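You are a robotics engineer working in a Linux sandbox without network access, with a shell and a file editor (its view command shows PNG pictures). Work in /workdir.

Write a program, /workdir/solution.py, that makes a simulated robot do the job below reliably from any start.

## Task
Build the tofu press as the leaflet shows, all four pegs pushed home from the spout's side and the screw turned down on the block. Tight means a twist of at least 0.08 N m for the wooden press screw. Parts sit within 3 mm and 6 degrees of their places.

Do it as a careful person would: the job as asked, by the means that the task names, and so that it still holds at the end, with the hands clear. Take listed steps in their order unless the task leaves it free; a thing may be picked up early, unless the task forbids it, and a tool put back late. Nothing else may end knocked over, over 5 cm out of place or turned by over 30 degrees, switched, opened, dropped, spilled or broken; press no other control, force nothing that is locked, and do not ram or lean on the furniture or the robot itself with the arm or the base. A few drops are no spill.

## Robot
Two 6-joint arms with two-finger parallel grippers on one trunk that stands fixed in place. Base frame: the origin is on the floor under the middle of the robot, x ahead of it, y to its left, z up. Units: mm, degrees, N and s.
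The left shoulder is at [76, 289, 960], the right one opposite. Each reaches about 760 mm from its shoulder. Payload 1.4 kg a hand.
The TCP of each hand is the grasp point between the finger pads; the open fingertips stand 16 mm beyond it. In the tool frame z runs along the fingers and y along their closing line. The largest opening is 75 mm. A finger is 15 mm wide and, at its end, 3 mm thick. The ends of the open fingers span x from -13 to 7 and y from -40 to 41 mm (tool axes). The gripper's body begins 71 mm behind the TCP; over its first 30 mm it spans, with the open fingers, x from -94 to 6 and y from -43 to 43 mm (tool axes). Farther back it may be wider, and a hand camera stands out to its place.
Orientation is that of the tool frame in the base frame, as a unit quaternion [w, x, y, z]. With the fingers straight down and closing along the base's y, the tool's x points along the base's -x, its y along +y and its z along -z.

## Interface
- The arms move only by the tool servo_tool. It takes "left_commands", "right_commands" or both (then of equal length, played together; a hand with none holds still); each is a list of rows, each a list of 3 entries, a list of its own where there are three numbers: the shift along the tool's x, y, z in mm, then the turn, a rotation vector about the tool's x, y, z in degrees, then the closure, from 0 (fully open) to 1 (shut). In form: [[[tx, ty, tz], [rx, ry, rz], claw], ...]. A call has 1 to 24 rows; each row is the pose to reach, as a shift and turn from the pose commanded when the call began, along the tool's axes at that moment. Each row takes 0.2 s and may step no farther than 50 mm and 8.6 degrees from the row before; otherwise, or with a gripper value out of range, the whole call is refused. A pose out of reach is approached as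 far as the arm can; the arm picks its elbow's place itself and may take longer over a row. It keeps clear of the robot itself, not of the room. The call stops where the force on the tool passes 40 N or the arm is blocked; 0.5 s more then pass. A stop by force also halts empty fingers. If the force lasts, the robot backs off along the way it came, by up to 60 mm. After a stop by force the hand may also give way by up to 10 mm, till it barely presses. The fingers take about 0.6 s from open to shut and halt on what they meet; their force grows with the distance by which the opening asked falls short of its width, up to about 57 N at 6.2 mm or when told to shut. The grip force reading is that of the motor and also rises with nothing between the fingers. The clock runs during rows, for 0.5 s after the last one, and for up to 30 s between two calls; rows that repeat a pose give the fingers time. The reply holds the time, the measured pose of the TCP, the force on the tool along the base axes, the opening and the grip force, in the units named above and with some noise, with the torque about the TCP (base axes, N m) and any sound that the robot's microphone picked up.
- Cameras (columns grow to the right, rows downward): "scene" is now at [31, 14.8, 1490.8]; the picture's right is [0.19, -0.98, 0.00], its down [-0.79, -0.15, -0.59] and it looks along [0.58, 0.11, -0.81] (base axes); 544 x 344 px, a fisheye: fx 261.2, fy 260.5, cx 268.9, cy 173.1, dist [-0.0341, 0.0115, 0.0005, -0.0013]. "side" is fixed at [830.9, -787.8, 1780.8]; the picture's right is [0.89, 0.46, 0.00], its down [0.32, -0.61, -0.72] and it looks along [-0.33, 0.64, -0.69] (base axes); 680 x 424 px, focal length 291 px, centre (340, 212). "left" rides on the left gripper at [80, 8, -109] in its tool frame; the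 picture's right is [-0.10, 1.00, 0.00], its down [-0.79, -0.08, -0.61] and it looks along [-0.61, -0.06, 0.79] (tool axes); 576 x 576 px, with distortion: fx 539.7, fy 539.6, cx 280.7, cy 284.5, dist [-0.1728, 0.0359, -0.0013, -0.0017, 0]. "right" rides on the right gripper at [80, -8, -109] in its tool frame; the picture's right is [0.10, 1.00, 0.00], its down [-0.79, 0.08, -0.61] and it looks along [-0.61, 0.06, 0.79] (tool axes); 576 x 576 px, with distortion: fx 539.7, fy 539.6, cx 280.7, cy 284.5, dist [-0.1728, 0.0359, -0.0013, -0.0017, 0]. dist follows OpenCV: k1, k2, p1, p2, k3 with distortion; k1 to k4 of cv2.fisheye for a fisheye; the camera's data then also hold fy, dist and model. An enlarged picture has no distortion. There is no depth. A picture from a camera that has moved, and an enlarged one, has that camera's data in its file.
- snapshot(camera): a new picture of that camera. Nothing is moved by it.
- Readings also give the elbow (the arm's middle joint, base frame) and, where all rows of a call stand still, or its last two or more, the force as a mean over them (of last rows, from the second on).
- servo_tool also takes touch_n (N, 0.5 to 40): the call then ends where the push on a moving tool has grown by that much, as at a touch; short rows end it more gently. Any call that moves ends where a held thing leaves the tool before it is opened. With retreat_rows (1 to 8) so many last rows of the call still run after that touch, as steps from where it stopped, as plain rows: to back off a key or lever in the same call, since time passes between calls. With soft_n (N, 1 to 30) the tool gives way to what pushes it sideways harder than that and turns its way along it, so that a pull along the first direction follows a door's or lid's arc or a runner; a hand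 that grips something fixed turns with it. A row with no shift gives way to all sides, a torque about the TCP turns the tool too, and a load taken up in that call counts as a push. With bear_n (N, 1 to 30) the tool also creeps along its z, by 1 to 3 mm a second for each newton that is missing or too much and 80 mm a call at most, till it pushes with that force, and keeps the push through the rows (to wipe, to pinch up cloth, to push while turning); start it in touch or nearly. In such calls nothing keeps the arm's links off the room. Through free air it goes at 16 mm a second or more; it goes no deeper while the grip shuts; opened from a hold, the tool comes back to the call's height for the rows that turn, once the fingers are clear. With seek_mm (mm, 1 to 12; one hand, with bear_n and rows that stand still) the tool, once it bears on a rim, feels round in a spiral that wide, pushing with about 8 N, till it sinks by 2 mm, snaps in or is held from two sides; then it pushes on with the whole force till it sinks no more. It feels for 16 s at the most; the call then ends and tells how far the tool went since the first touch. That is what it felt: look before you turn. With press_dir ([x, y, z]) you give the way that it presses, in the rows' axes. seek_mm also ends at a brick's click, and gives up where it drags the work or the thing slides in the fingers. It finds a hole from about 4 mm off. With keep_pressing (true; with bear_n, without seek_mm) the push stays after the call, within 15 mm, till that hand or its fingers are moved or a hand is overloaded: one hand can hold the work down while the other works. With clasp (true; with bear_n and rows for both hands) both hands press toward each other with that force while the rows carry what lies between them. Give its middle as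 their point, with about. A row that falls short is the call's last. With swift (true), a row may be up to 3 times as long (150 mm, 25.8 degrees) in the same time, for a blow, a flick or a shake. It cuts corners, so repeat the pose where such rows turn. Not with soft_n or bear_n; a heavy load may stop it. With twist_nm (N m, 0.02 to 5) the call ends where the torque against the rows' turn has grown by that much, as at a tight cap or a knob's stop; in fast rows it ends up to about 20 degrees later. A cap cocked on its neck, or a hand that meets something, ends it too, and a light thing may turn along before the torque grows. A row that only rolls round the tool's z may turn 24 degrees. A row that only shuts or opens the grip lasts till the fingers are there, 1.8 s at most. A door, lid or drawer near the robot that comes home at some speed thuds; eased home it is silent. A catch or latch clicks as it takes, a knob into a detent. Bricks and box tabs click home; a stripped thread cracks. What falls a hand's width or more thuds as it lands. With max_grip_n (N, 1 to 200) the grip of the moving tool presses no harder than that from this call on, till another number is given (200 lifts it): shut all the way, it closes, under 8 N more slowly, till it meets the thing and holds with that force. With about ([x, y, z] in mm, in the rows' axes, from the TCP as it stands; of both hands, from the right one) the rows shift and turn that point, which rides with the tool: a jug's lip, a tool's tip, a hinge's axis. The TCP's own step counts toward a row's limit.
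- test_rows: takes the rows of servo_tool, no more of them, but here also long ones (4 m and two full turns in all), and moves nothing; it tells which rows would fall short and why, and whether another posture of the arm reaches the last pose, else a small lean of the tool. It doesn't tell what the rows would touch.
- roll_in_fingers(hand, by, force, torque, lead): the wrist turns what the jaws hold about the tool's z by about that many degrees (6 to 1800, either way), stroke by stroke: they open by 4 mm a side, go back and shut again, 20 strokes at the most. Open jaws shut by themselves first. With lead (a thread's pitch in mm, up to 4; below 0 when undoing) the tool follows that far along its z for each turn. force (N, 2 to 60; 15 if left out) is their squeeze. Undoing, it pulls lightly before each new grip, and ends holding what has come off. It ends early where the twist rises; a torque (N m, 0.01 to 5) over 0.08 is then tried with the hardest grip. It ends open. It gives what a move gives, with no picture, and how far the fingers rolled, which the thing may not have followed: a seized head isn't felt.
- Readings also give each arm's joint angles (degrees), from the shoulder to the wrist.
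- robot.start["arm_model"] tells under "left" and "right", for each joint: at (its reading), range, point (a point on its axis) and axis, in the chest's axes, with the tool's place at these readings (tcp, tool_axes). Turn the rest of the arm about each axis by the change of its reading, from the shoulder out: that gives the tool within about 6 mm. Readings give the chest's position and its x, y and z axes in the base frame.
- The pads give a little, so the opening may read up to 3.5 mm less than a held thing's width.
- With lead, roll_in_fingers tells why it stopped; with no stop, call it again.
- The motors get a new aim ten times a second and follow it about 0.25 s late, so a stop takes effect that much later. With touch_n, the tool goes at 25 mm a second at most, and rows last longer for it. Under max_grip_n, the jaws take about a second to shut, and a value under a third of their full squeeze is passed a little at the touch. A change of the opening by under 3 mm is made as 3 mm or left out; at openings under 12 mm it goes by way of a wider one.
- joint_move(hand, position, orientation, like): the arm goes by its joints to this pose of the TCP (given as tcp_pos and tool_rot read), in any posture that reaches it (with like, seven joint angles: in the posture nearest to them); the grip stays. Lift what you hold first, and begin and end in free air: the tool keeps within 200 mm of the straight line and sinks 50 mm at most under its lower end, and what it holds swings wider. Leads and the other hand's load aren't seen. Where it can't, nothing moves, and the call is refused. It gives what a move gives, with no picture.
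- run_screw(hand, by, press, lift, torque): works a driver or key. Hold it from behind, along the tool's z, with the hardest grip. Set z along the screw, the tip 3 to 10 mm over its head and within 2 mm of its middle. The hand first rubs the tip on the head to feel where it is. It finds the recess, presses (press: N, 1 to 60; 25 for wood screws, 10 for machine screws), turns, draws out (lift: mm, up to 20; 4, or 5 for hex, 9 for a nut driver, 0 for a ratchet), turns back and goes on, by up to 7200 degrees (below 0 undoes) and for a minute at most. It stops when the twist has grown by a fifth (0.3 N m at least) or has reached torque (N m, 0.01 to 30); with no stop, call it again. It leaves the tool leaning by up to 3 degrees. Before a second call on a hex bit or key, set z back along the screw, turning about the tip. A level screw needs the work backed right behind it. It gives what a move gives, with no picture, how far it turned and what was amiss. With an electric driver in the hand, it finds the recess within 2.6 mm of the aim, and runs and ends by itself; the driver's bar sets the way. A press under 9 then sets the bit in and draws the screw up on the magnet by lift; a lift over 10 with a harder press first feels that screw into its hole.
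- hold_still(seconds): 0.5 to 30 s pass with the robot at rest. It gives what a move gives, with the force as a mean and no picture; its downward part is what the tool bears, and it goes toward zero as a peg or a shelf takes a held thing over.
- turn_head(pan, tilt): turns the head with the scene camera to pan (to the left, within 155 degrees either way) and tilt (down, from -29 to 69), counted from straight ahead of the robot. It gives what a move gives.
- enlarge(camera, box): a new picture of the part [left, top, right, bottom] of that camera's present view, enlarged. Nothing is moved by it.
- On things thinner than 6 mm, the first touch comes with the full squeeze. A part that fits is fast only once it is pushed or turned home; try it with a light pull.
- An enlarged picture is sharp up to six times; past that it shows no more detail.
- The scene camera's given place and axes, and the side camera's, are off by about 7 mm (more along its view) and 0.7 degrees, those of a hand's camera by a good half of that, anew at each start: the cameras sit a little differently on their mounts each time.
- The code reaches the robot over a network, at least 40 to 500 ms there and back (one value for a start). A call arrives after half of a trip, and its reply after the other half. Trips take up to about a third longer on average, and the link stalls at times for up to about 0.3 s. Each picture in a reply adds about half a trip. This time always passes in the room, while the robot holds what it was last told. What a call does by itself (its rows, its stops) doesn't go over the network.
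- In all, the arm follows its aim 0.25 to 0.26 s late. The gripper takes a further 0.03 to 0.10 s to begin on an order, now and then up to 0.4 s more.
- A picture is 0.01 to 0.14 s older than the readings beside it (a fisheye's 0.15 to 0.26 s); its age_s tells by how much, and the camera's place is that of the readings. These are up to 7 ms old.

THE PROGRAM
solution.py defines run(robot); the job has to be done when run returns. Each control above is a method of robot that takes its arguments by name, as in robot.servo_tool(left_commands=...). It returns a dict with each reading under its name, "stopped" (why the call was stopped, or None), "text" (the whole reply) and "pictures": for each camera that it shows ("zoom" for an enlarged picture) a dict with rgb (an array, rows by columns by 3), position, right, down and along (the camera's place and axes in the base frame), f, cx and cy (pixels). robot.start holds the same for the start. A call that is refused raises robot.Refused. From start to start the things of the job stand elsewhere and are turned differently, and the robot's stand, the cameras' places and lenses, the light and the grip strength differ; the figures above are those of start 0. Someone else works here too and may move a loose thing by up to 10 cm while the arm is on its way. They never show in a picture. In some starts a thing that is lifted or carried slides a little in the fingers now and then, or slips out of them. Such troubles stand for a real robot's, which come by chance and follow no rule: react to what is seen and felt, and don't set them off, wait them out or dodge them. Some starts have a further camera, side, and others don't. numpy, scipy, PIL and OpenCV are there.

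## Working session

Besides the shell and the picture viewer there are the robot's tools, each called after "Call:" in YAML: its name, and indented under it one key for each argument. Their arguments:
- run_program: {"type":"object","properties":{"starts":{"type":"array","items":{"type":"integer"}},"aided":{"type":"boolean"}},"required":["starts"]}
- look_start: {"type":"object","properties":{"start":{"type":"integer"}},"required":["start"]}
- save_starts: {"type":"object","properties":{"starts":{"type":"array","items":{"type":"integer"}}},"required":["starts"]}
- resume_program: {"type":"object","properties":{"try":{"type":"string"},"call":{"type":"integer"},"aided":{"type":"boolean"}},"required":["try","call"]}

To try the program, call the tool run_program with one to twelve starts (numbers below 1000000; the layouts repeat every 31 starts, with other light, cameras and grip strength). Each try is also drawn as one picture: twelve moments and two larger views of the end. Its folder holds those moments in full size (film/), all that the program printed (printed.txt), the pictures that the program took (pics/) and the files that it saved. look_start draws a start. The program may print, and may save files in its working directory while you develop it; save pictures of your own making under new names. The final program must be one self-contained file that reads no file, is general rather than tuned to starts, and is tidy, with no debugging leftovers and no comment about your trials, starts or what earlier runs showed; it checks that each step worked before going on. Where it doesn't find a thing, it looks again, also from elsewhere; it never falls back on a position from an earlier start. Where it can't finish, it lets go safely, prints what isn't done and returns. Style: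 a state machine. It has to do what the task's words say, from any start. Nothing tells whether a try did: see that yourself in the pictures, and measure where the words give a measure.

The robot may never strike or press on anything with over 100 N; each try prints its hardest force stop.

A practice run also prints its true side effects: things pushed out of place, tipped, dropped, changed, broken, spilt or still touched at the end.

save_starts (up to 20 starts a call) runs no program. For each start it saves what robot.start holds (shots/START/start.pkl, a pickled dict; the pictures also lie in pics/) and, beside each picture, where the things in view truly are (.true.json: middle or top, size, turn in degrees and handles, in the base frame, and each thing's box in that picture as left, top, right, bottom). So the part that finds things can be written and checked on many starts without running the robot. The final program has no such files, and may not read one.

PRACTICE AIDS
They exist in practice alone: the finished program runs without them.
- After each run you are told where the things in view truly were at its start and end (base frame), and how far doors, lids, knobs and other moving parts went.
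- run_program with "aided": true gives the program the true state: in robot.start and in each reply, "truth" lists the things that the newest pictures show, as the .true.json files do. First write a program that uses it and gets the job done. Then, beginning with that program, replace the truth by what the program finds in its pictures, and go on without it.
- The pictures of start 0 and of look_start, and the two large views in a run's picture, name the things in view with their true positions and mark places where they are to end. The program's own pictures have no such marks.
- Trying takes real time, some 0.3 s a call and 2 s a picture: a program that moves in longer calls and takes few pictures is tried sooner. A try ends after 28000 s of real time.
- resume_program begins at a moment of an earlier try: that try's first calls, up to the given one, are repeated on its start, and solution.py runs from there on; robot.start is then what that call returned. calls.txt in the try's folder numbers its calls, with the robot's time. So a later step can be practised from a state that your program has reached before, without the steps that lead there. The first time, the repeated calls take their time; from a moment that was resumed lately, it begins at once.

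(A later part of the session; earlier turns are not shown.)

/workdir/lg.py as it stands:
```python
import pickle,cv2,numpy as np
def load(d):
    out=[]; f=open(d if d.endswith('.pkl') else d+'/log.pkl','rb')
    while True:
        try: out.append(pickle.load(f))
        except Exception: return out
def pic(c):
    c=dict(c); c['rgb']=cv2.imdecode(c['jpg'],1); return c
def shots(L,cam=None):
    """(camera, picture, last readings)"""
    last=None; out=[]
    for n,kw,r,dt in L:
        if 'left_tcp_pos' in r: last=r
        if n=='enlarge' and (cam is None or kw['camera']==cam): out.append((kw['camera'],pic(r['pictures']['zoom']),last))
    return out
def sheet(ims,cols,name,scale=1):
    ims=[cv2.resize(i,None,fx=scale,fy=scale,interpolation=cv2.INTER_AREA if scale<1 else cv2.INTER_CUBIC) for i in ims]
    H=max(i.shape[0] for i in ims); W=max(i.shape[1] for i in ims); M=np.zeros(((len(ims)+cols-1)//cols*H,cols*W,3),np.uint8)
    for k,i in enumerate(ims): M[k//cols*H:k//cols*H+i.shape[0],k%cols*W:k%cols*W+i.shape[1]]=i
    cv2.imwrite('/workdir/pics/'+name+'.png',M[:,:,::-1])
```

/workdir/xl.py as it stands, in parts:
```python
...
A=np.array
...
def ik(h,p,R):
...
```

View /workdir/start0/pics/000_scene.png

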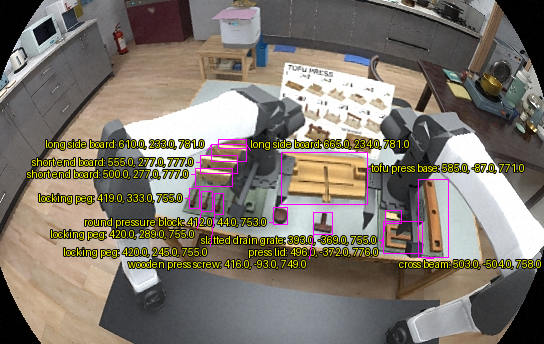

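```bash
cd /workdir; ls pics; cat runs/002_start0/printed.txt | head -80; ls shots/0 shots/0/pics; cat shots/0/pics/*scene*.true.json | head -150
```

```text
m.png
m2.png
m3.png
ov.png
stopped None
text 'clock: 0.0\nleft_tcp_pos: [323.1, 90.2, 968.6]\nleft_tool_rot: [0.003, 0.0, 1.0, 0.003]\nleft_force: [-0.2, 0.0, 0.7]\nleft_ft_torque: [0.0, -0.01, -0.02]\nleft_gripper_width: 74.9\nleft_grasp_force: 0.0\nleft_joint angles: [34.6, 22.0, 0.0, 80.7, 77.1, 90.5, 34.6]\nleft_elbow: [158.1, 231.8, 1204.9]\nright_tcp_pos: [277.5, -185.2, 1024.3]\nright_tool_rot: [0.0, 0.0, 1.0, 0.003]\nright_force: [0.8, -0.1, -0.4]\nright_ft_torque: [-0.04, 0.01, 0.01]\nright_gripper_width: 74.9\nright_grasp_force: 0.1\nright_joint angles: [23.5, 3.5, 0.0, 90.9, 85.5, 89.6, 23.5]\nright_elbow: [93.1, -286.1, 1224.1]\nchest position: [0.1, 0.1, 960.2]\nchest axes: [[1.0, -0.0002, 0.0], [0.0002, 1.0, 0.0], [0.0, 0.0, 1.0]]\nhead pan, tilt: [10.9, 53.6]'
clock 0.0
left_tcp_pos [323.1, 90.2, 968.6]
left_tool_rot [0.003, 0.0, 1.0, 0.003]
left_force [-0.2, 0.0, 0.7]
left_ft_torque [0.0, -0.01, -0.02]
left_gripper_width 74.9
left_grasp_force 0.0
left_joint angles [34.6, 22.0, 0.0, 80.7, 77.1, 90.5, 34.6]
left_elbow [158.1, 231.8, 1204.9]
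right_tcp_pos [277.5, -185.2, 1024.3]
right_tool_rot [0.0, 0.0, 1.0, 0.003]
right_force [0.8, -0.1, -0.4]
right_ft_torque [-0.04, 0.01, 0.01]
right_gripper_width 74.9
right_grasp_force 0.1
right_joint angles [23.5, 3.5, 0.0, 90.9, 85.5, 89.6, 23.5]
right_elbow [93.1, -286.1, 1224.1]
chest position [0.1, 0.1, 960.2]
chest axes [[1.0, -0.0002, 0.0], [0.0002, 1.0, 0.0], [0.0, 0.0, 1.0]]
head pan, tilt [10.9, 53.6]
truth [{'name': 'tofu press base', 'centre': [585.0, -87.0, 771.0], 'size': [310.0, 193.0, 62.0], 'yaw': -84.0, 'tilt': 0, 'foot_top_z': [740.0, 802.0]}, {'name': 'long side board', 'centre': [665.0, 234.0, 781.0], 'size': [190.0, 12.0, 68.0], 'yaw': -89.0, 'tilt': 0, 'foot_top_z': [747.0, 815.0]}, {'name': 'long side board', 'centre': [610.0, 233.0, 781.0], 'size': [190.0, 12.0, 68.0], 'yaw': -89.0, 'tilt': 0, 'foot_top_z': [747.0, 815.0]}, {'name': 'short end board', 'centre': [555.0, 277.0, 777.0], 'size': [140.0, 12.0, 60.0], 'yaw': -89.0, 'tilt': 0, 'foot_top_z': [747.0, 807.0]}, {'name': 'short end board', 'centre': [500.0, 277.0, 777.0], 'size': [140.0, 12.0, 60.0], 'yaw': -89.0, 'tilt': 0, 'foot_top_z': [747.0, 807.0]}, {'name': 'slatted drain grate', 'centre': [393.0, -369.0, 755.0], 'size': [128.0, 78.0, 16.0], 'yaw': -92.0, 'tilt': 0, 'foot_top_z': [747.0, 763.0]}, {'name': 'press lid', 'centre': [496.0, -372.0, 776.0], 'size': [128.0, 78.0, 59.0], 'yaw': -92.0, 'tilt': 0, 'foot_top_z': [747.0, 806.0]}, {'name': 'round pressure block', 'centre': [412.0, 44.0, 753.0], 'size': [46.0, 46.0, 26.0], 'yaw': 95.0, 'tilt': 0, 'foot_top_z': [740.0, 766.0]}, {'name': 'press upright', 'centre': [641.0, -378.0, 757.0], 'size': [34.0, 20.0, 158.0], 'yaw': -2.0, 'tilt': 90, 'foot_top_z': [747.0, 767.0]}, {'name': 'press upright', 'centre': [579.0, -376.0, 757.0], 'size':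 [34.0, 20.0, 158.0], 'yaw': -2.0, 'tilt': 90, 'foot_top_z': [747.0, 767.0]}, {'name': 'cross beam', 'centre': [503.0, -504.0, 758.0], 'size': [300.0, 42.0, 22.0], 'yaw': -2.0, 'tilt': 0, 'foot_top_z': [747.0, 769.0]}, {'name': 'locking peg', 'centre': [419.0, 333.0, 755.0], 'size': [17.0, 17.0, 70.0], 'yaw': -89.0, 'tilt': 90, 'foot_top_z': [747.0, 764.0]}, {'name': 'locking peg', 'centre': [420.0, 289.0, 755.0], 'size': [17.0, 17.0, 70.0], 'yaw': -89.0, 'tilt': 90, 'foot_top_z': [747.0, 764.0]}, {'name': 'locking peg', 'centre': [420.0, 245.0, 755.0], 'size': [17.0, 17.0, 70.0], 'yaw': -89.0, 'tilt': 90, 'foot_top_z': [747.0, 764.0]}, {'name': 'locking peg', 'centre': [421.0, 201.0, 755.0], 'size': [17.0, 17.0, 70.0], 'yaw': -89.0, 'tilt': 90, 'foot_top_z': [747.0, 764.0]}, {'name': 'wooden press screw', 'centre': [416.0, -93.0, 749.0], 'size': [58.0, 18.0, 64.0], 'yaw': -92.0, 'tilt': 90, 'foot_top_z': [740.0, 758.0]}]
arm_model {'left': {'at': [34.55, 22.02, 0.0, 80.73, 77.08, 90.47, 34.56], 'range': [[-148.0, 173.0], [-88.0, 118.0], [0.0, 0.0], [2.0, 175.0], [-88.0, 88.0], [2.0, 178.0], [-118.0, 118.0]], 'point': [[60.0, 300.0, -40.9], [76.5, 288.6, 0.0], [76.5, 288.6, 0.0], [158.0, 232.5, 244.7], [365.7, 89.5, 249.2], [398.4, 67.0, 175.3], [366.1, 89.5, 139.9]], 'axis': [[0.0, 0.0, -1.0], [0.5672, 0.8236, 0.0], [0.0, 0.0, 0.0], [0.5672, 0.8236, 0.0], [0.5672, 0.8236, 0.0], [0.8236, -0.5672, 0.0029], [-0.007, -0.0051, 1.0]], 'slides': [False, False, False, False, False, False, False], 'tcp': [323.1, 90.2, 8.6], 'tool_axes': [[-1.0, -0.0002, -0.007], [-0.0002, 1.0, 0.0051], [0.007, 0.0051, -1.0]]}, 'right': {'at': [23.51, 3.53, 0.0, 90.88, 85.47, 89.62, 23.47], 'range': [[-148.0, 173.0], [-88.0, 118.0], [0.0, 0.0], [2.0, 175.0], [-88.0, 88.0], [2.0, 178.0], [-118.0,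 118.0]], 'point': [[60.0, -300.0, -40.9], [78.3, -292.0, 0.0], [78.3, -292.0, 0.0], [93.2, -285.5, 263.5], [321.4, -186.2, 304.5], [357.8, -170.4, 230.6], [321.6, -185.9, 195.2]], 'axis': [[0.0, 0.0, 1.0], [-0.399, 0.917, 0.0], [0.0, 0.0, 0.0], [-0.399, 0.917, 0.0], [-0.399, 0.917, 0.0], [-0.917, -0.399, -0.0022], [-0.0006, 0.0069, -1.0]], 'slides': [False, False, False, False, False, False, False], 'tcp': [277.5, -185.1, 64.2], 'tool_axes': [[-1.0, -0.0008, 0.0006], [-0.0008, 1.0, 0.0069], [-0.0006, 0.0069, -1.0]]}}
['Refused', 'start']
3.30 times; it has an f, cx and cy of its own
{'position': array([  31. ,   14.8, 1490.8]), 'right': array([ 0.1889, -0.982 ,  0.    ]), 'down': array([-0.7907, -0.1521, -0.5931]), 'along': array([ 0.5824,  0.112 , -0.8052]), 'f': 861.3, 'cx': -3.7, 'cy': 548.4, 'age_s': 0.186, 'rgb': (544, 544, 3)}
shots/0:
pics
start.pkl

shots/0/pics:
000_left.json
000_left.png
000_left.true.json
000_right.json
000_right.png
000_right.true.json
000_scene.json
000_scene.png
000_scene.true.json
000_side.json
000_side.png
000_side.true.json
{"time_s": 0.0, "things": [{"name": "tofu press base", "centre": [585.0, -87.0, 771.0], "size": [310.0, 193.0, 62.0], "yaw": -84.0, "tilt": 0, "foot_top_z": [740.0, 802.0], "box": [281, 152, 367, 204]}, {"name": "long side board", "centre": [665.0, 234.0, 781.0], "size": [190.0, 12.0, 68.0], "yaw": -89.0, "tilt": 0, "foot_top_z": [747.0, 815.0], "box": [218, 139, 246, 148]}, {"name": "long side board", "centre": [610.0, 233.0, 781.0], "size": [190.0, 12.0, 68.0], "yaw": -89.0, "tilt": 0, "foot_top_z": [747.0, 815.0], "box": [211, 144, 246, 161]}, {"name": "short end board", "centre": [555.0, 277.0, 777.0], "size": [140.0, 12.0, 60.0], "yaw": -89.0, "tilt": 0, "foot_top_z": [747.0, 807.0], "box": [200, 155, 237, 173]},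 {"name": "short end board", "centre": [500.0, 277.0, 777.0], "size": [140.0, 12.0, 60.0], "yaw": -89.0, "tilt": 0, "foot_top_z": [747.0, 807.0], "box": [195, 168, 232, 186]}, {"name": "slatted drain grate", "centre": [393.0, -369.0, 755.0], "size": [128.0, 78.0, 16.0], "yaw": -92.0, "tilt": 0, "foot_top_z": [747.0, 763.0], "box": [383, 221, 422, 253]}, {"name": "press lid", "centre": [496.0, -372.0, 776.0], "size": [128.0, 78.0, 59.0], "yaw": -92.0, "tilt": 0, "foot_top_z": [747.0, 806.0], "box": [385, 210, 401, 223]}, {"name": "round pressure block", "centre": [412.0, 44.0, 753.0], "size": [46.0, 46.0, 26.0], "yaw": 95.0, "tilt": 0, "foot_top_z": [740.0, 766.0], "box": [273, 207, 287, 224]}, {"name": "press upright", "centre": [641.0, -378.0, 757.0], "size": [34.0, 20.0, 158.0], "yaw": -2.0, "tilt": 90, "foot_top_z": [747.0, 767.0]}, {"name": "press upright", "centre": [579.0, -376.0, 757.0], "size": [34.0, 20.0, 158.0], "yaw": -2.0, "tilt": 90, "foot_top_z": [747.0, 767.0]}, {"name": "cross beam", "centre": [503.0, -504.0, 758.0], "size": [300.0, 42.0, 22.0], "yaw": -2.0, "tilt": 0, "foot_top_z": [747.0, 769.0], "box": [418, 179, 448, 257]}, {"name": "locking peg", "centre": [419.0, 333.0, 755.0], "size": [17.0, 17.0, 70.0], "yaw": -89.0, "tilt": 90, "foot_top_z": [747.0, 764.0], "box": [189, 188, 199, 208]}, {"name": "locking peg", "centre": [420.0, 289.0, 755.0], "size": [17.0, 17.0, 70.0], "yaw": -89.0, "tilt": 90, "foot_top_z": [747.0, 764.0], "box": [201, 191, 212, 211]}, {"name": "locking peg", "centre": [420.0, 245.0, 755.0], "size": [17.0, 17.0, 70.0], "yaw": -89.0, "tilt": 90, "foot_top_z": [747.0, 764.0], "box": [214, 193, 223, 214]}, {"name": "locking peg", "centre": [421.0, 201.0, 755.0], "size": [17.0, 17.0, 70.0], "yaw": -89.0, "tilt": 90, "foot_top_z":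 [747.0, 764.0]}, {"name": "wooden press screw", "centre": [416.0, -93.0, 749.0], "size": [58.0, 18.0, 64.0], "yaw": -92.0, "tilt": 90, "foot_top_z": [740.0, 758.0], "box": [313, 212, 332, 234]}]}
```

```bash
cd /workdir; cat > v1.py <<'E'
from lg import *
C=[pickle.load(open('runs/004_start0/h%02d.pkl'%k,'rb')) for k in range(12)]
sheet([c['rgb'] for c in C[:9]],3,'m')
C=[pickle.load(open('runs/004_start0/l%02d.pkl'%k,'rb')) for k in range(4)]
sheet([c['rgb'] for c in C],2,'m2',1.3)
E
python v1.py
```

```text
(no output)
```

View /workdir/pics/m.png

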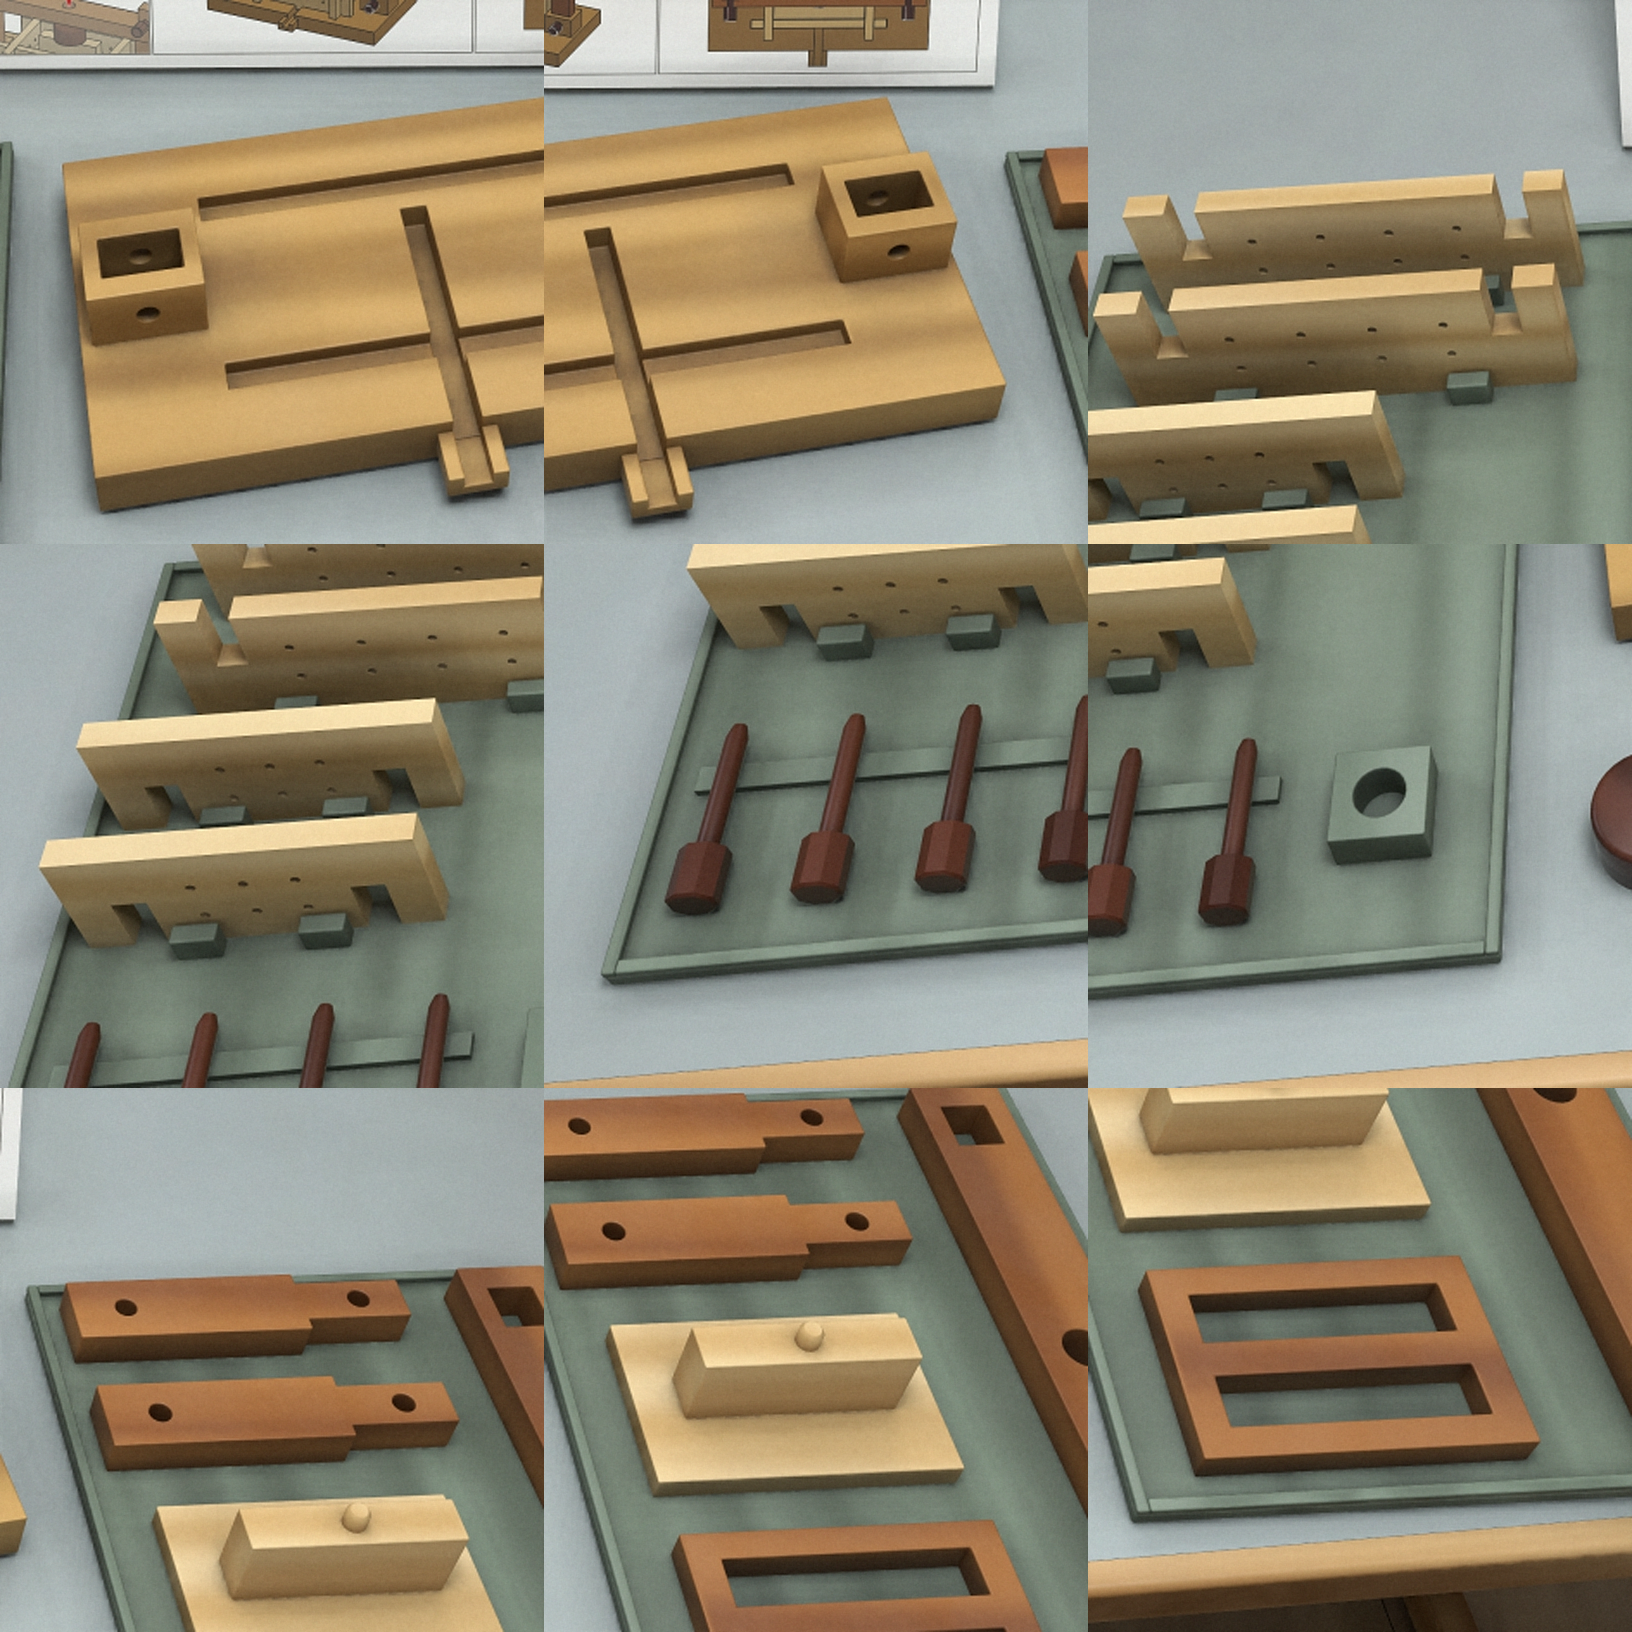

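View /workdir/pics/m2.png

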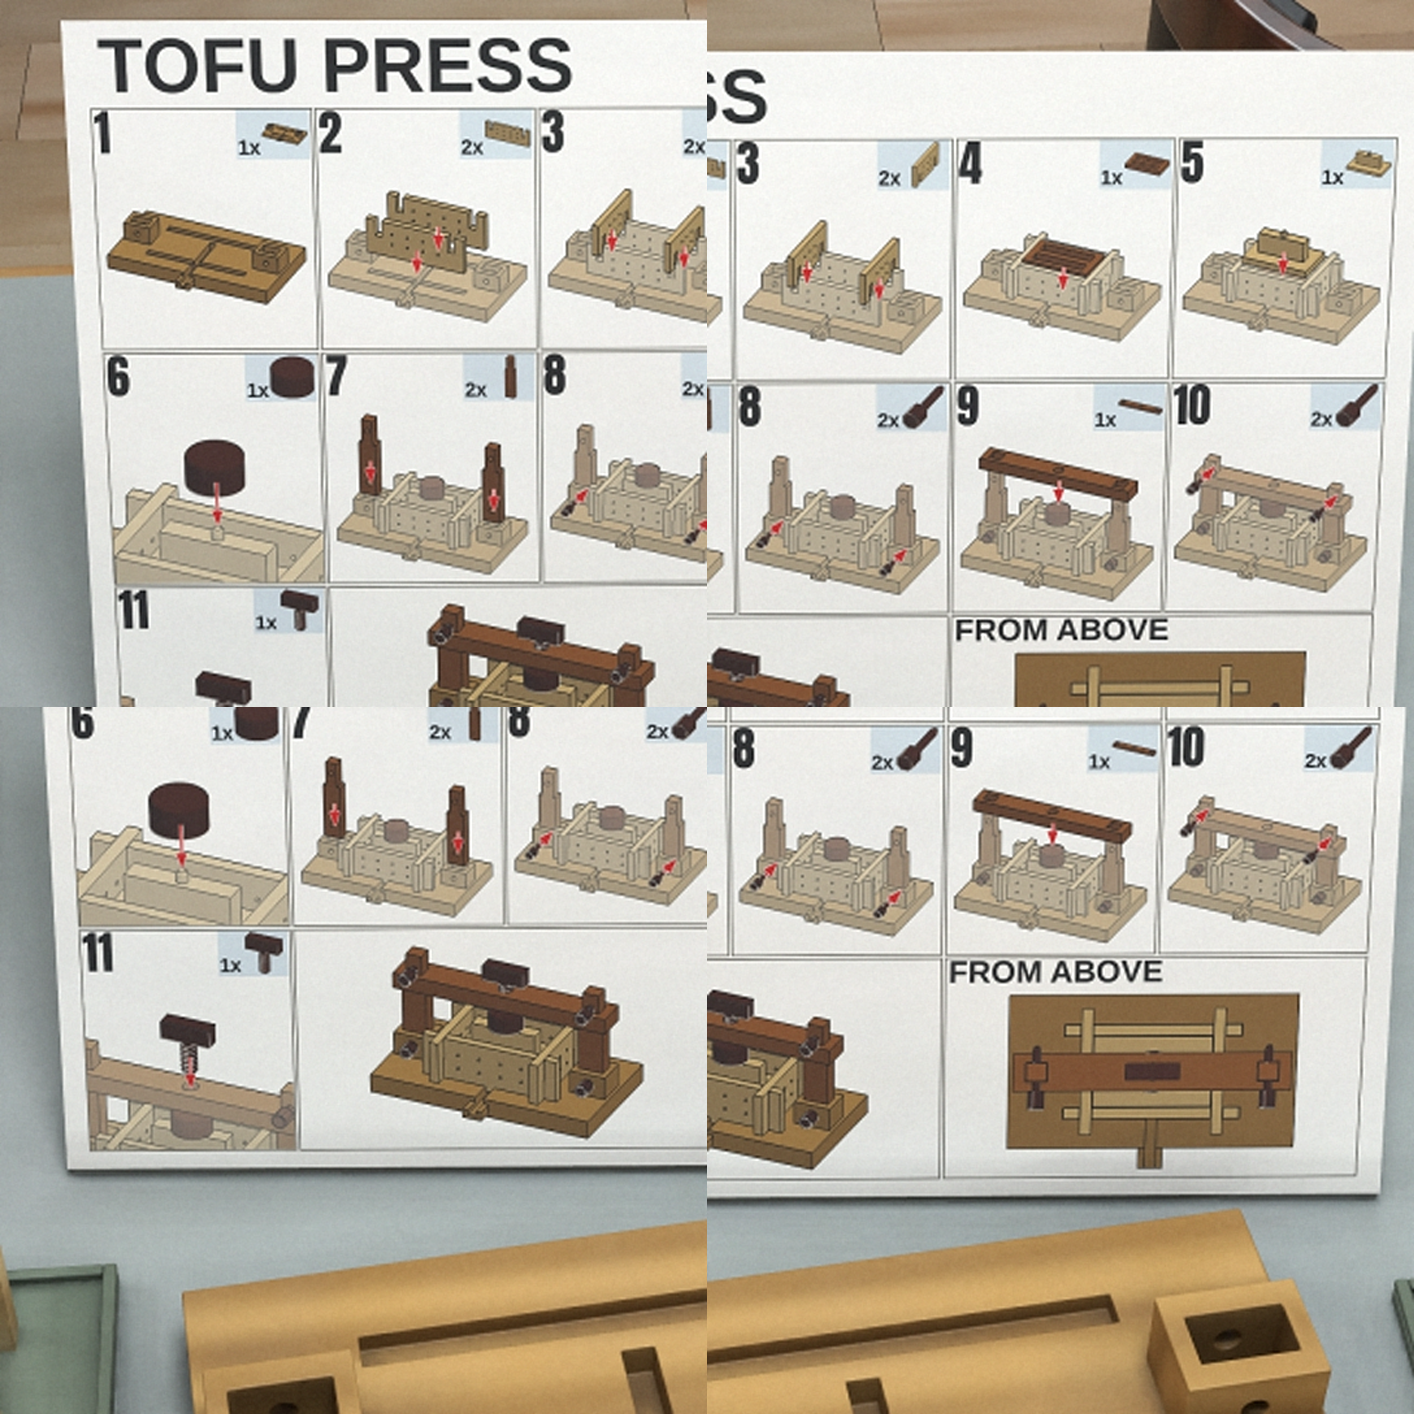

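```bash
cd /workdir; cat > v1.py <<'E'
from lg import *
L=load('runs/005_start3'); S=shots(L,'left')
print(len(S))
S2=shots(load('runs/005_start8'),'right')
sheet([S[0][1]['rgb'],S[3][1]['rgb'],S[-1][1]['rgb'],S2[1][1]['rgb'],S2[-3][1]['rgb'],S2[-1][1]['rgb']],3,'m')
print({k:v for k,v in S[0][1].items() if k not in('rgb','jpg')}, S[-1][2]['left_gripper_width'])
E
python v1.py
```

```text
19
{'position': array([402.9, 107.5, 980.7]), 'right': array([ 0.1679,  0.9758, -0.1404]), 'down': array([ 0.6907, -0.0148,  0.7231]), 'along': array([ 0.7035, -0.2184, -0.6763]), 'f': 480.0, 'cx': 278.2, 'cy': 282.8, 'age_s': 0.043} 14.7
```

View /workdir/pics/m.png

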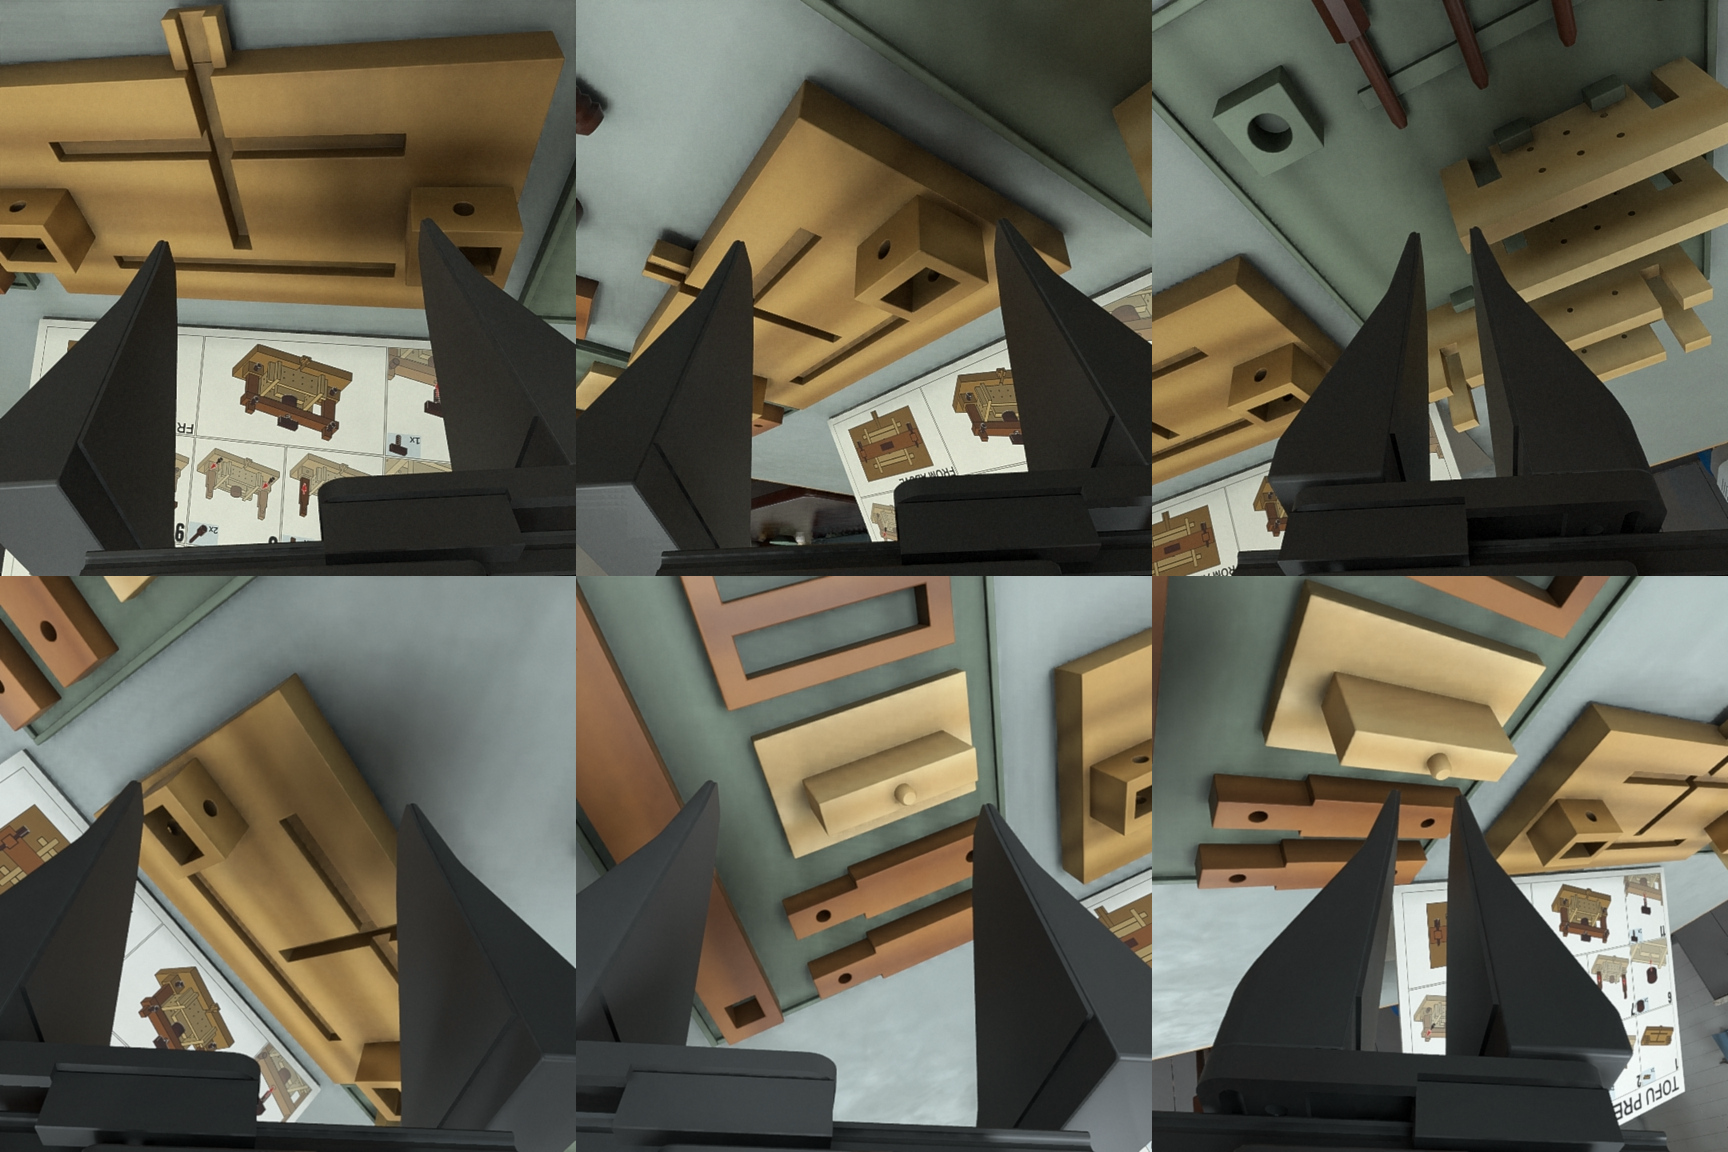

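```bash
cd /workdir; cat > a1.py <<'E'
from xl import *
from lg import *
import sys
np.set_printoptions(precision=2,suppress=True,linewidth=190,formatter={'float':lambda v:'%6.2f'%v})
def seq(d):
    L=load(d); out=[]; last=None
    for n,kw,r,dt in L:
        if n=='servo_tool': last=(kw,r)
        if n=='cmd': out.append((last[0],last[1],kw['cmd']))
    return out
if __name__=='__main__':
  for d in sys.argv[1:]:
    for h in ['left']:
        prev=None
        for kw,r,cmd in seq('runs/005_start'+d):
            if h+'_commands' not in kw: continue
            qc,_=ik(h,*cmd[h]); q=np.delete(r[h+'_joint angles'],2)
            print('dq',qc-(prev if prev is not None else qc),'err',q-qc,'p',A(r[h+'_tcp_pos'])-cmd[h][0],'F',A(r[h+'_force']))
            prev=qc
E
python a1.py 3 8
```

```text
dq [  0.00   0.00   0.00   0.00   0.00   0.00] err [  0.17  -0.70   0.57   0.43   0.20   0.17] p [ -3.40  -3.20   1.30] F [ -1.60  -0.50  -0.90]
dq [ 65.16  45.63 -42.50 -12.59  -5.79  52.46] err [ -0.20  -1.13   0.77  -0.38   0.29  -0.39] p [  1.33   2.99   5.67] F [ -4.40   1.30  -1.00]
dq [ -1.25 -18.19  27.13  -6.46  11.51 -37.65] err [  0.05   0.86  -0.66   0.08  -0.52   0.15] p [  0.80  -2.31  -3.91] F [  2.70  -1.60   0.00]
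dq [ -1.04  12.95 -20.58   1.99 -15.75  82.01] err [ -0.10   0.22  -0.68   0.49   0.43  -0.76] p [  0.70   2.21   0.35] F [  3.80  -1.00   0.50]
dq [-10.59   0.12   7.89  -3.60  -6.04 -106.09] err [  0.29   0.70  -0.17   0.39   0.37   0.53] p [ -2.55  -0.98  -4.66] F [  4.70  -1.60   0.30]
dq [ 16.34  -7.81  14.33 -13.54  26.64  71.21] err [ -0.25  -0.09   0.89  -0.56  -0.77  -0.58] p [ -1.95   1.66  -3.38] F [ -1.30   0.60  -0.20]
dq [-23.74  -5.04   8.05   7.70 -31.83 -55.20] err [  0.29  -0.46   0.04  -0.26   0.35   0.62] p [  1.18  -1.37   2.44] F [ -2.60   0.40  -0.30]
dq [ 31.46  14.62 -23.37   8.83  50.09  17.03] err [ -0.27  -0.78   0.61  -0.39  -0.63  -0.71] p [  0.19   1.06   2.82] F [ -3.90   2.30  -0.10]
dq [  0.00  -0.13  -0.45   0.58   0.00   0.00] err [ -0.17  -0.65   0.56  -0.58  -0.73  -0.71] p [  0.39  -0.54   1.62] F [ -2.50   0.60  -0.20]
dq [  0.00  -0.12  -0.46   0.59   0.00   0.00] err [ -0.17  -0.53   0.92  -0.56  -0.73  -0.71] p [ -1.01   0.56  -0.48] F [ -1.80   2.30  -0.80]
dq [  0.00  -0.22  -0.97   1.19   0.00   0.00] err [ -0.07  -0.30   1.00  -0.66  -0.53  -0.31] p [ -1.71   0.46  -2.48] F [ -2.40   1.00  -1.30]
dq [  0.00   0.22   0.97  -1.19   0.00   0.00] err [ -0.07  -0.53   0.02   0.24  -0.53  -0.31] p [ -0.41  -0.14   3.52] F [  0.10   0.20   0.50]
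dq [  0.00   0.25   0.91  -1.17   0.00   0.00] err [ -0.17  -0.88   0.21  -0.09  -0.53  -0.31] p [  0.69  -0.54   5.02] F [  1.00  -0.50   1.20]
dq [ -0.27   0.92  -1.67   0.61  -0.02  -0.31] err [  0.00  -0.79   0.88  -0.30  -0.51  -0.01] p [ -2.11  -0.34   1.12] F [ -3.10   2.80  -0.30]
dq [ -0.27   0.95  -1.74   0.65  -0.02  -0.30] err [  0.27  -0.74   0.62  -0.35  -0.49   0.30] p [ -1.71  -2.84   2.52] F [ -4.10   2.60  -0.40]
dq [  0.54  -1.86   3.41  -1.25   0.04   0.61] err [ -0.07   0.72  -0.19   0.01  -0.53  -0.31] p [ -1.01   0.36  -5.38] F [  3.80  -2.20  -0.50]
dq [ -0.39  -0.73   1.33  -0.82  -0.03  -0.45] err [  0.13   0.75  -0.22   0.23  -0.50   0.14] p [ -2.21  -1.14  -5.68] F [  0.80  -1.10  -0.10]
dq [ -0.40  -0.71   1.29  -0.80  -0.03  -0.45] err [  0.32   0.96  -0.61   0.42  -0.47   0.39] p [ -2.41  -3.44  -5.58] F [  1.10  -1.90  -0.10]
dq [  0.79   1.44  -2.62   1.62   0.06   0.90] err [ -0.17  -0.38   0.91  -0.29  -0.53  -0.21] p [ -2.11   1.36  -1.88] F [ -1.30   1.30  -0.50]
dq [  0.00   0.00   0.00   0.00   0.00   0.00] err [  0.03  -0.28   0.31  -0.09  -0.43  -0.01] p [ -0.91  -0.64   0.22] F [  0.20   1.10   0.00]
dq [  0.00   0.00   0.00   0.00   0.00   0.00] err [  0.03  -0.28   0.11   0.01  -0.43   0.09] p [ -0.81  -1.44   1.02] F [ -2.10   0.30  -0.50]
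dq [-52.28  -0.30   2.32  10.02 -58.41  23.85] err [  0.31  -0.38  -0.11   0.18   0.98  -0.36] p [ -0.66   0.57   1.21] F [ -2.20  -1.10   0.10]
dq [  3.18  -8.00   2.07  -1.16  10.42  -9.30] err [ -0.27   0.82  -0.38   0.14  -0.64   0.34] p [  0.19   0.23  -3.11] F [  2.90   1.40  -0.10]
dq [ 18.13 -15.42  25.11 -17.51  24.77 -25.15] err [  0.00   0.75  -0.59   0.35  -0.41   0.29] p [  0.92  -1.61  -2.32] F [  3.20   0.20  -0.20]
dq [  0.00   0.00   0.00   0.00   0.00   0.00] err [  0.00   0.85  -0.69   0.35  -0.41   0.29] p [  0.82  -1.61  -2.42] F [  1.60  -0.80  -0.70]
dq [  0.00   0.00   0.00   0.00   0.00   0.00] err [  0.00   0.85  -0.59   0.35  -0.41   0.29] p [  0.82  -1.61  -2.42] F [  1.10   0.30  -0.60]
dq [  0.00  -1.63  -6.84   8.47   0.00   0.00] err [  0.00   0.97  -0.05   0.09  -0.31   0.29] p [ -0.58  -0.81  -5.72] F [ -0.40   0.10  -0.80]
dq [-45.36 -16.93   6.38  17.86  -5.61 -13.18] err [  0.07  -0.30   0.77  -0.57   0.50   0.17] p [ -1.20   0.20  -1.40] F [ -1.90  -1.00  -2.20]
dq [  0.00   0.00   0.00   0.00   0.00   0.00] err [ -0.13  -0.90   0.97  -0.27   0.20  -0.13] p [ -3.40  -1.00  -0.10] F [ -1.30  -1.40  -1.50]
dq [ 69.62  11.19  21.64 -62.90   8.91 114.47] err [ -0.45  -0.70   0.73   0.53  -0.41  -0.50] p [ -3.57   4.55   0.01] F [ -0.50   0.90   0.20]
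dq [ -4.00  33.82 -63.38  56.42  13.25 -95.41] err [ -0.25  -0.62   0.52  -0.09  -0.46   0.51] p [ -0.90   0.94   2.18] F [ -3.50   2.10  -0.80]
dq [  2.25  -4.94  10.87 -14.33 -20.79  61.96] err [ -0.30   0.82  -0.15   0.03   0.63  -0.55] p [  0.95   4.65  -6.70] F [  4.60  -2.40  -0.60]
dq [ -6.93   5.55 -12.56   7.76  -8.00  -7.55] err [  0.13  -1.14   1.21  -0.52   0.43   0.40] p [ -0.63   0.50   4.05] F [ -4.90   2.10  -1.00]
dq [-12.73 -10.91  17.09   2.81  -8.98 -61.85] err [  0.36  -0.22   1.22  -1.23   0.41   0.64] p [ -0.33  -1.49  -4.01] F [  3.20  -1.30  -0.50]
dq [  8.75 -15.16  34.13 -37.43  16.47  12.23] err [  0.10   0.93  -0.21   0.30  -0.26  -0.09] p [ -1.54  -0.80  -5.19] F [  3.40  -1.00  -0.50]
dq [  6.59   9.78 -23.41  20.78  10.14 -63.30] err [ -0.29  -0.75   0.90  -0.48  -0.30   0.31] p [ -1.67   1.85   1.10] F [ -2.60   1.80  -1.20]
dq [  0.00  -0.12  -0.50   0.61   0.00   0.00] err [ -0.29  -0.63   0.89  -0.49  -0.30   0.21] p [ -1.67   1.95   0.30] F [ -0.30   0.30  -0.20]
dq [  0.00  -0.11  -0.51   0.62   0.00   0.00] err [ -0.19  -0.52   0.70  -0.41  -0.30   0.21] p [ -1.37   1.45   0.30] F [ -1.80   0.90  -0.30]
dq [  0.00  -0.20  -1.05   1.25   0.00   0.00] err [ -0.19  -0.33   0.25  -0.26  -0.30   0.21] p [ -0.17   0.75   0.60] F [ -1.80   0.90  -1.30]
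dq [  0.00   0.20   1.05  -1.25   0.00   0.00] err [ -0.19  -0.52  -0.70   0.49  -0.30   0.21] p [  1.53   0.25   6.70] F [  0.50   0.00   0.80]
dq [  0.00   0.23   1.01  -1.23   0.00   0.00] err [ -0.19  -0.75  -0.60   0.82  -0.30   0.21] p [  0.33   0.95   7.50] F [  1.40  -0.10   1.40]
dq [ -0.19   0.91  -1.50   0.56  -0.04  -0.19] err [ -0.20  -0.55   0.50   0.26  -0.26   0.30] p [ -2.87   1.55   0.90] F [ -2.60   1.30   0.10]
dq [ -0.19   0.92  -1.54   0.59  -0.04  -0.18] err [ -0.02  -0.68   0.54  -0.13  -0.21   0.28] p [ -1.27  -0.25   2.60] F [ -2.40   1.90  -0.40]
dq [  0.37  -1.83   3.05  -1.15   0.09   0.37] err [ -0.29   1.05  -0.30   0.32  -0.30  -0.09] p [ -0.87   1.55  -7.00] F [  3.10  -1.20   0.40]
dq [ -0.47  -0.39   0.65  -0.35  -0.11  -0.47] err [  0.08   1.14  -0.65   0.47  -0.19   0.28] p [ -0.67  -1.25  -6.20] F [  2.40  -1.50   0.80]
dq [ -0.48  -0.38   0.63  -0.34  -0.11  -0.47] err [  0.36   1.32  -0.68   0.41  -0.08   0.36] p [ -1.07  -3.25  -7.70] F [  1.70  -1.50  -0.20]
dq [  0.95   0.76  -1.27   0.69   0.22   0.94] err [ -0.19   0.65   0.60  -0.28  -0.30  -0.09] p [ -2.17   2.05  -7.70] F [ -1.20   0.90  -0.50]
dq [  0.00   0.00   0.00   0.00   0.00   0.00] err [  0.01   0.55  -0.10   0.02  -0.20   0.01] p [ -0.37  -0.15  -4.40] F [  1.80  -0.60  -0.40]
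dq [  0.00   0.00   0.00   0.00   0.00   0.00] err [  0.01   0.55   0.20   0.02  -0.20   0.01] p [ -1.77   0.35  -5.70] F [  0.30  -0.80  -0.60]
dq [-25.78  10.45 -17.58  19.89  -4.61  70.34] err [  0.09  -0.50   0.18   0.03   0.31  -0.42] p [ -0.12   0.77   3.27] F [ -3.80  -0.70  -0.70]
dq [-19.33  -4.04   8.64  -5.69 -28.41   7.56] err [  0.02   1.04  -0.26  -0.08   0.32  -0.28] p [  0.09   0.71  -6.64] F [  3.30   2.30   0.00]
dq [ 11.40 -19.26  41.34 -51.91   7.28  56.01] err [ -0.28   0.50   0.20  -0.07  -0.36  -0.09] p [ -2.23   0.59  -4.67] F [  2.90   1.10  -0.70]
dq [  0.00   0.00   0.00   0.00   0.00   0.00] err [ -0.18   0.50   0.30  -0.17  -0.26  -0.09] p [ -2.23   0.49  -5.17] F [  0.30   0.30  -0.50]
dq [  0.00   0.00   0.00   0.00   0.00   0.00] err [ -0.18   0.50   0.30  -0.17  -0.26  -0.09] p [ -2.13   0.49  -5.17] F [  0.60   0.40   0.00]
dq [  0.00  -3.62  -4.71   8.34   0.00   0.00] err [ -0.08   0.62   1.01  -0.91  -0.06   0.01] p [ -2.73  -0.01  -9.17] F [  0.20   0.30   0.00]
dq [-29.85 -12.87 -12.06  56.26  14.74 -94.46] err [  0.47   0.50   0.27  -0.07  -0.50   0.77] p [  2.40  -3.20  -3.50] F [ -0.50  -0.70  -0.30]
```

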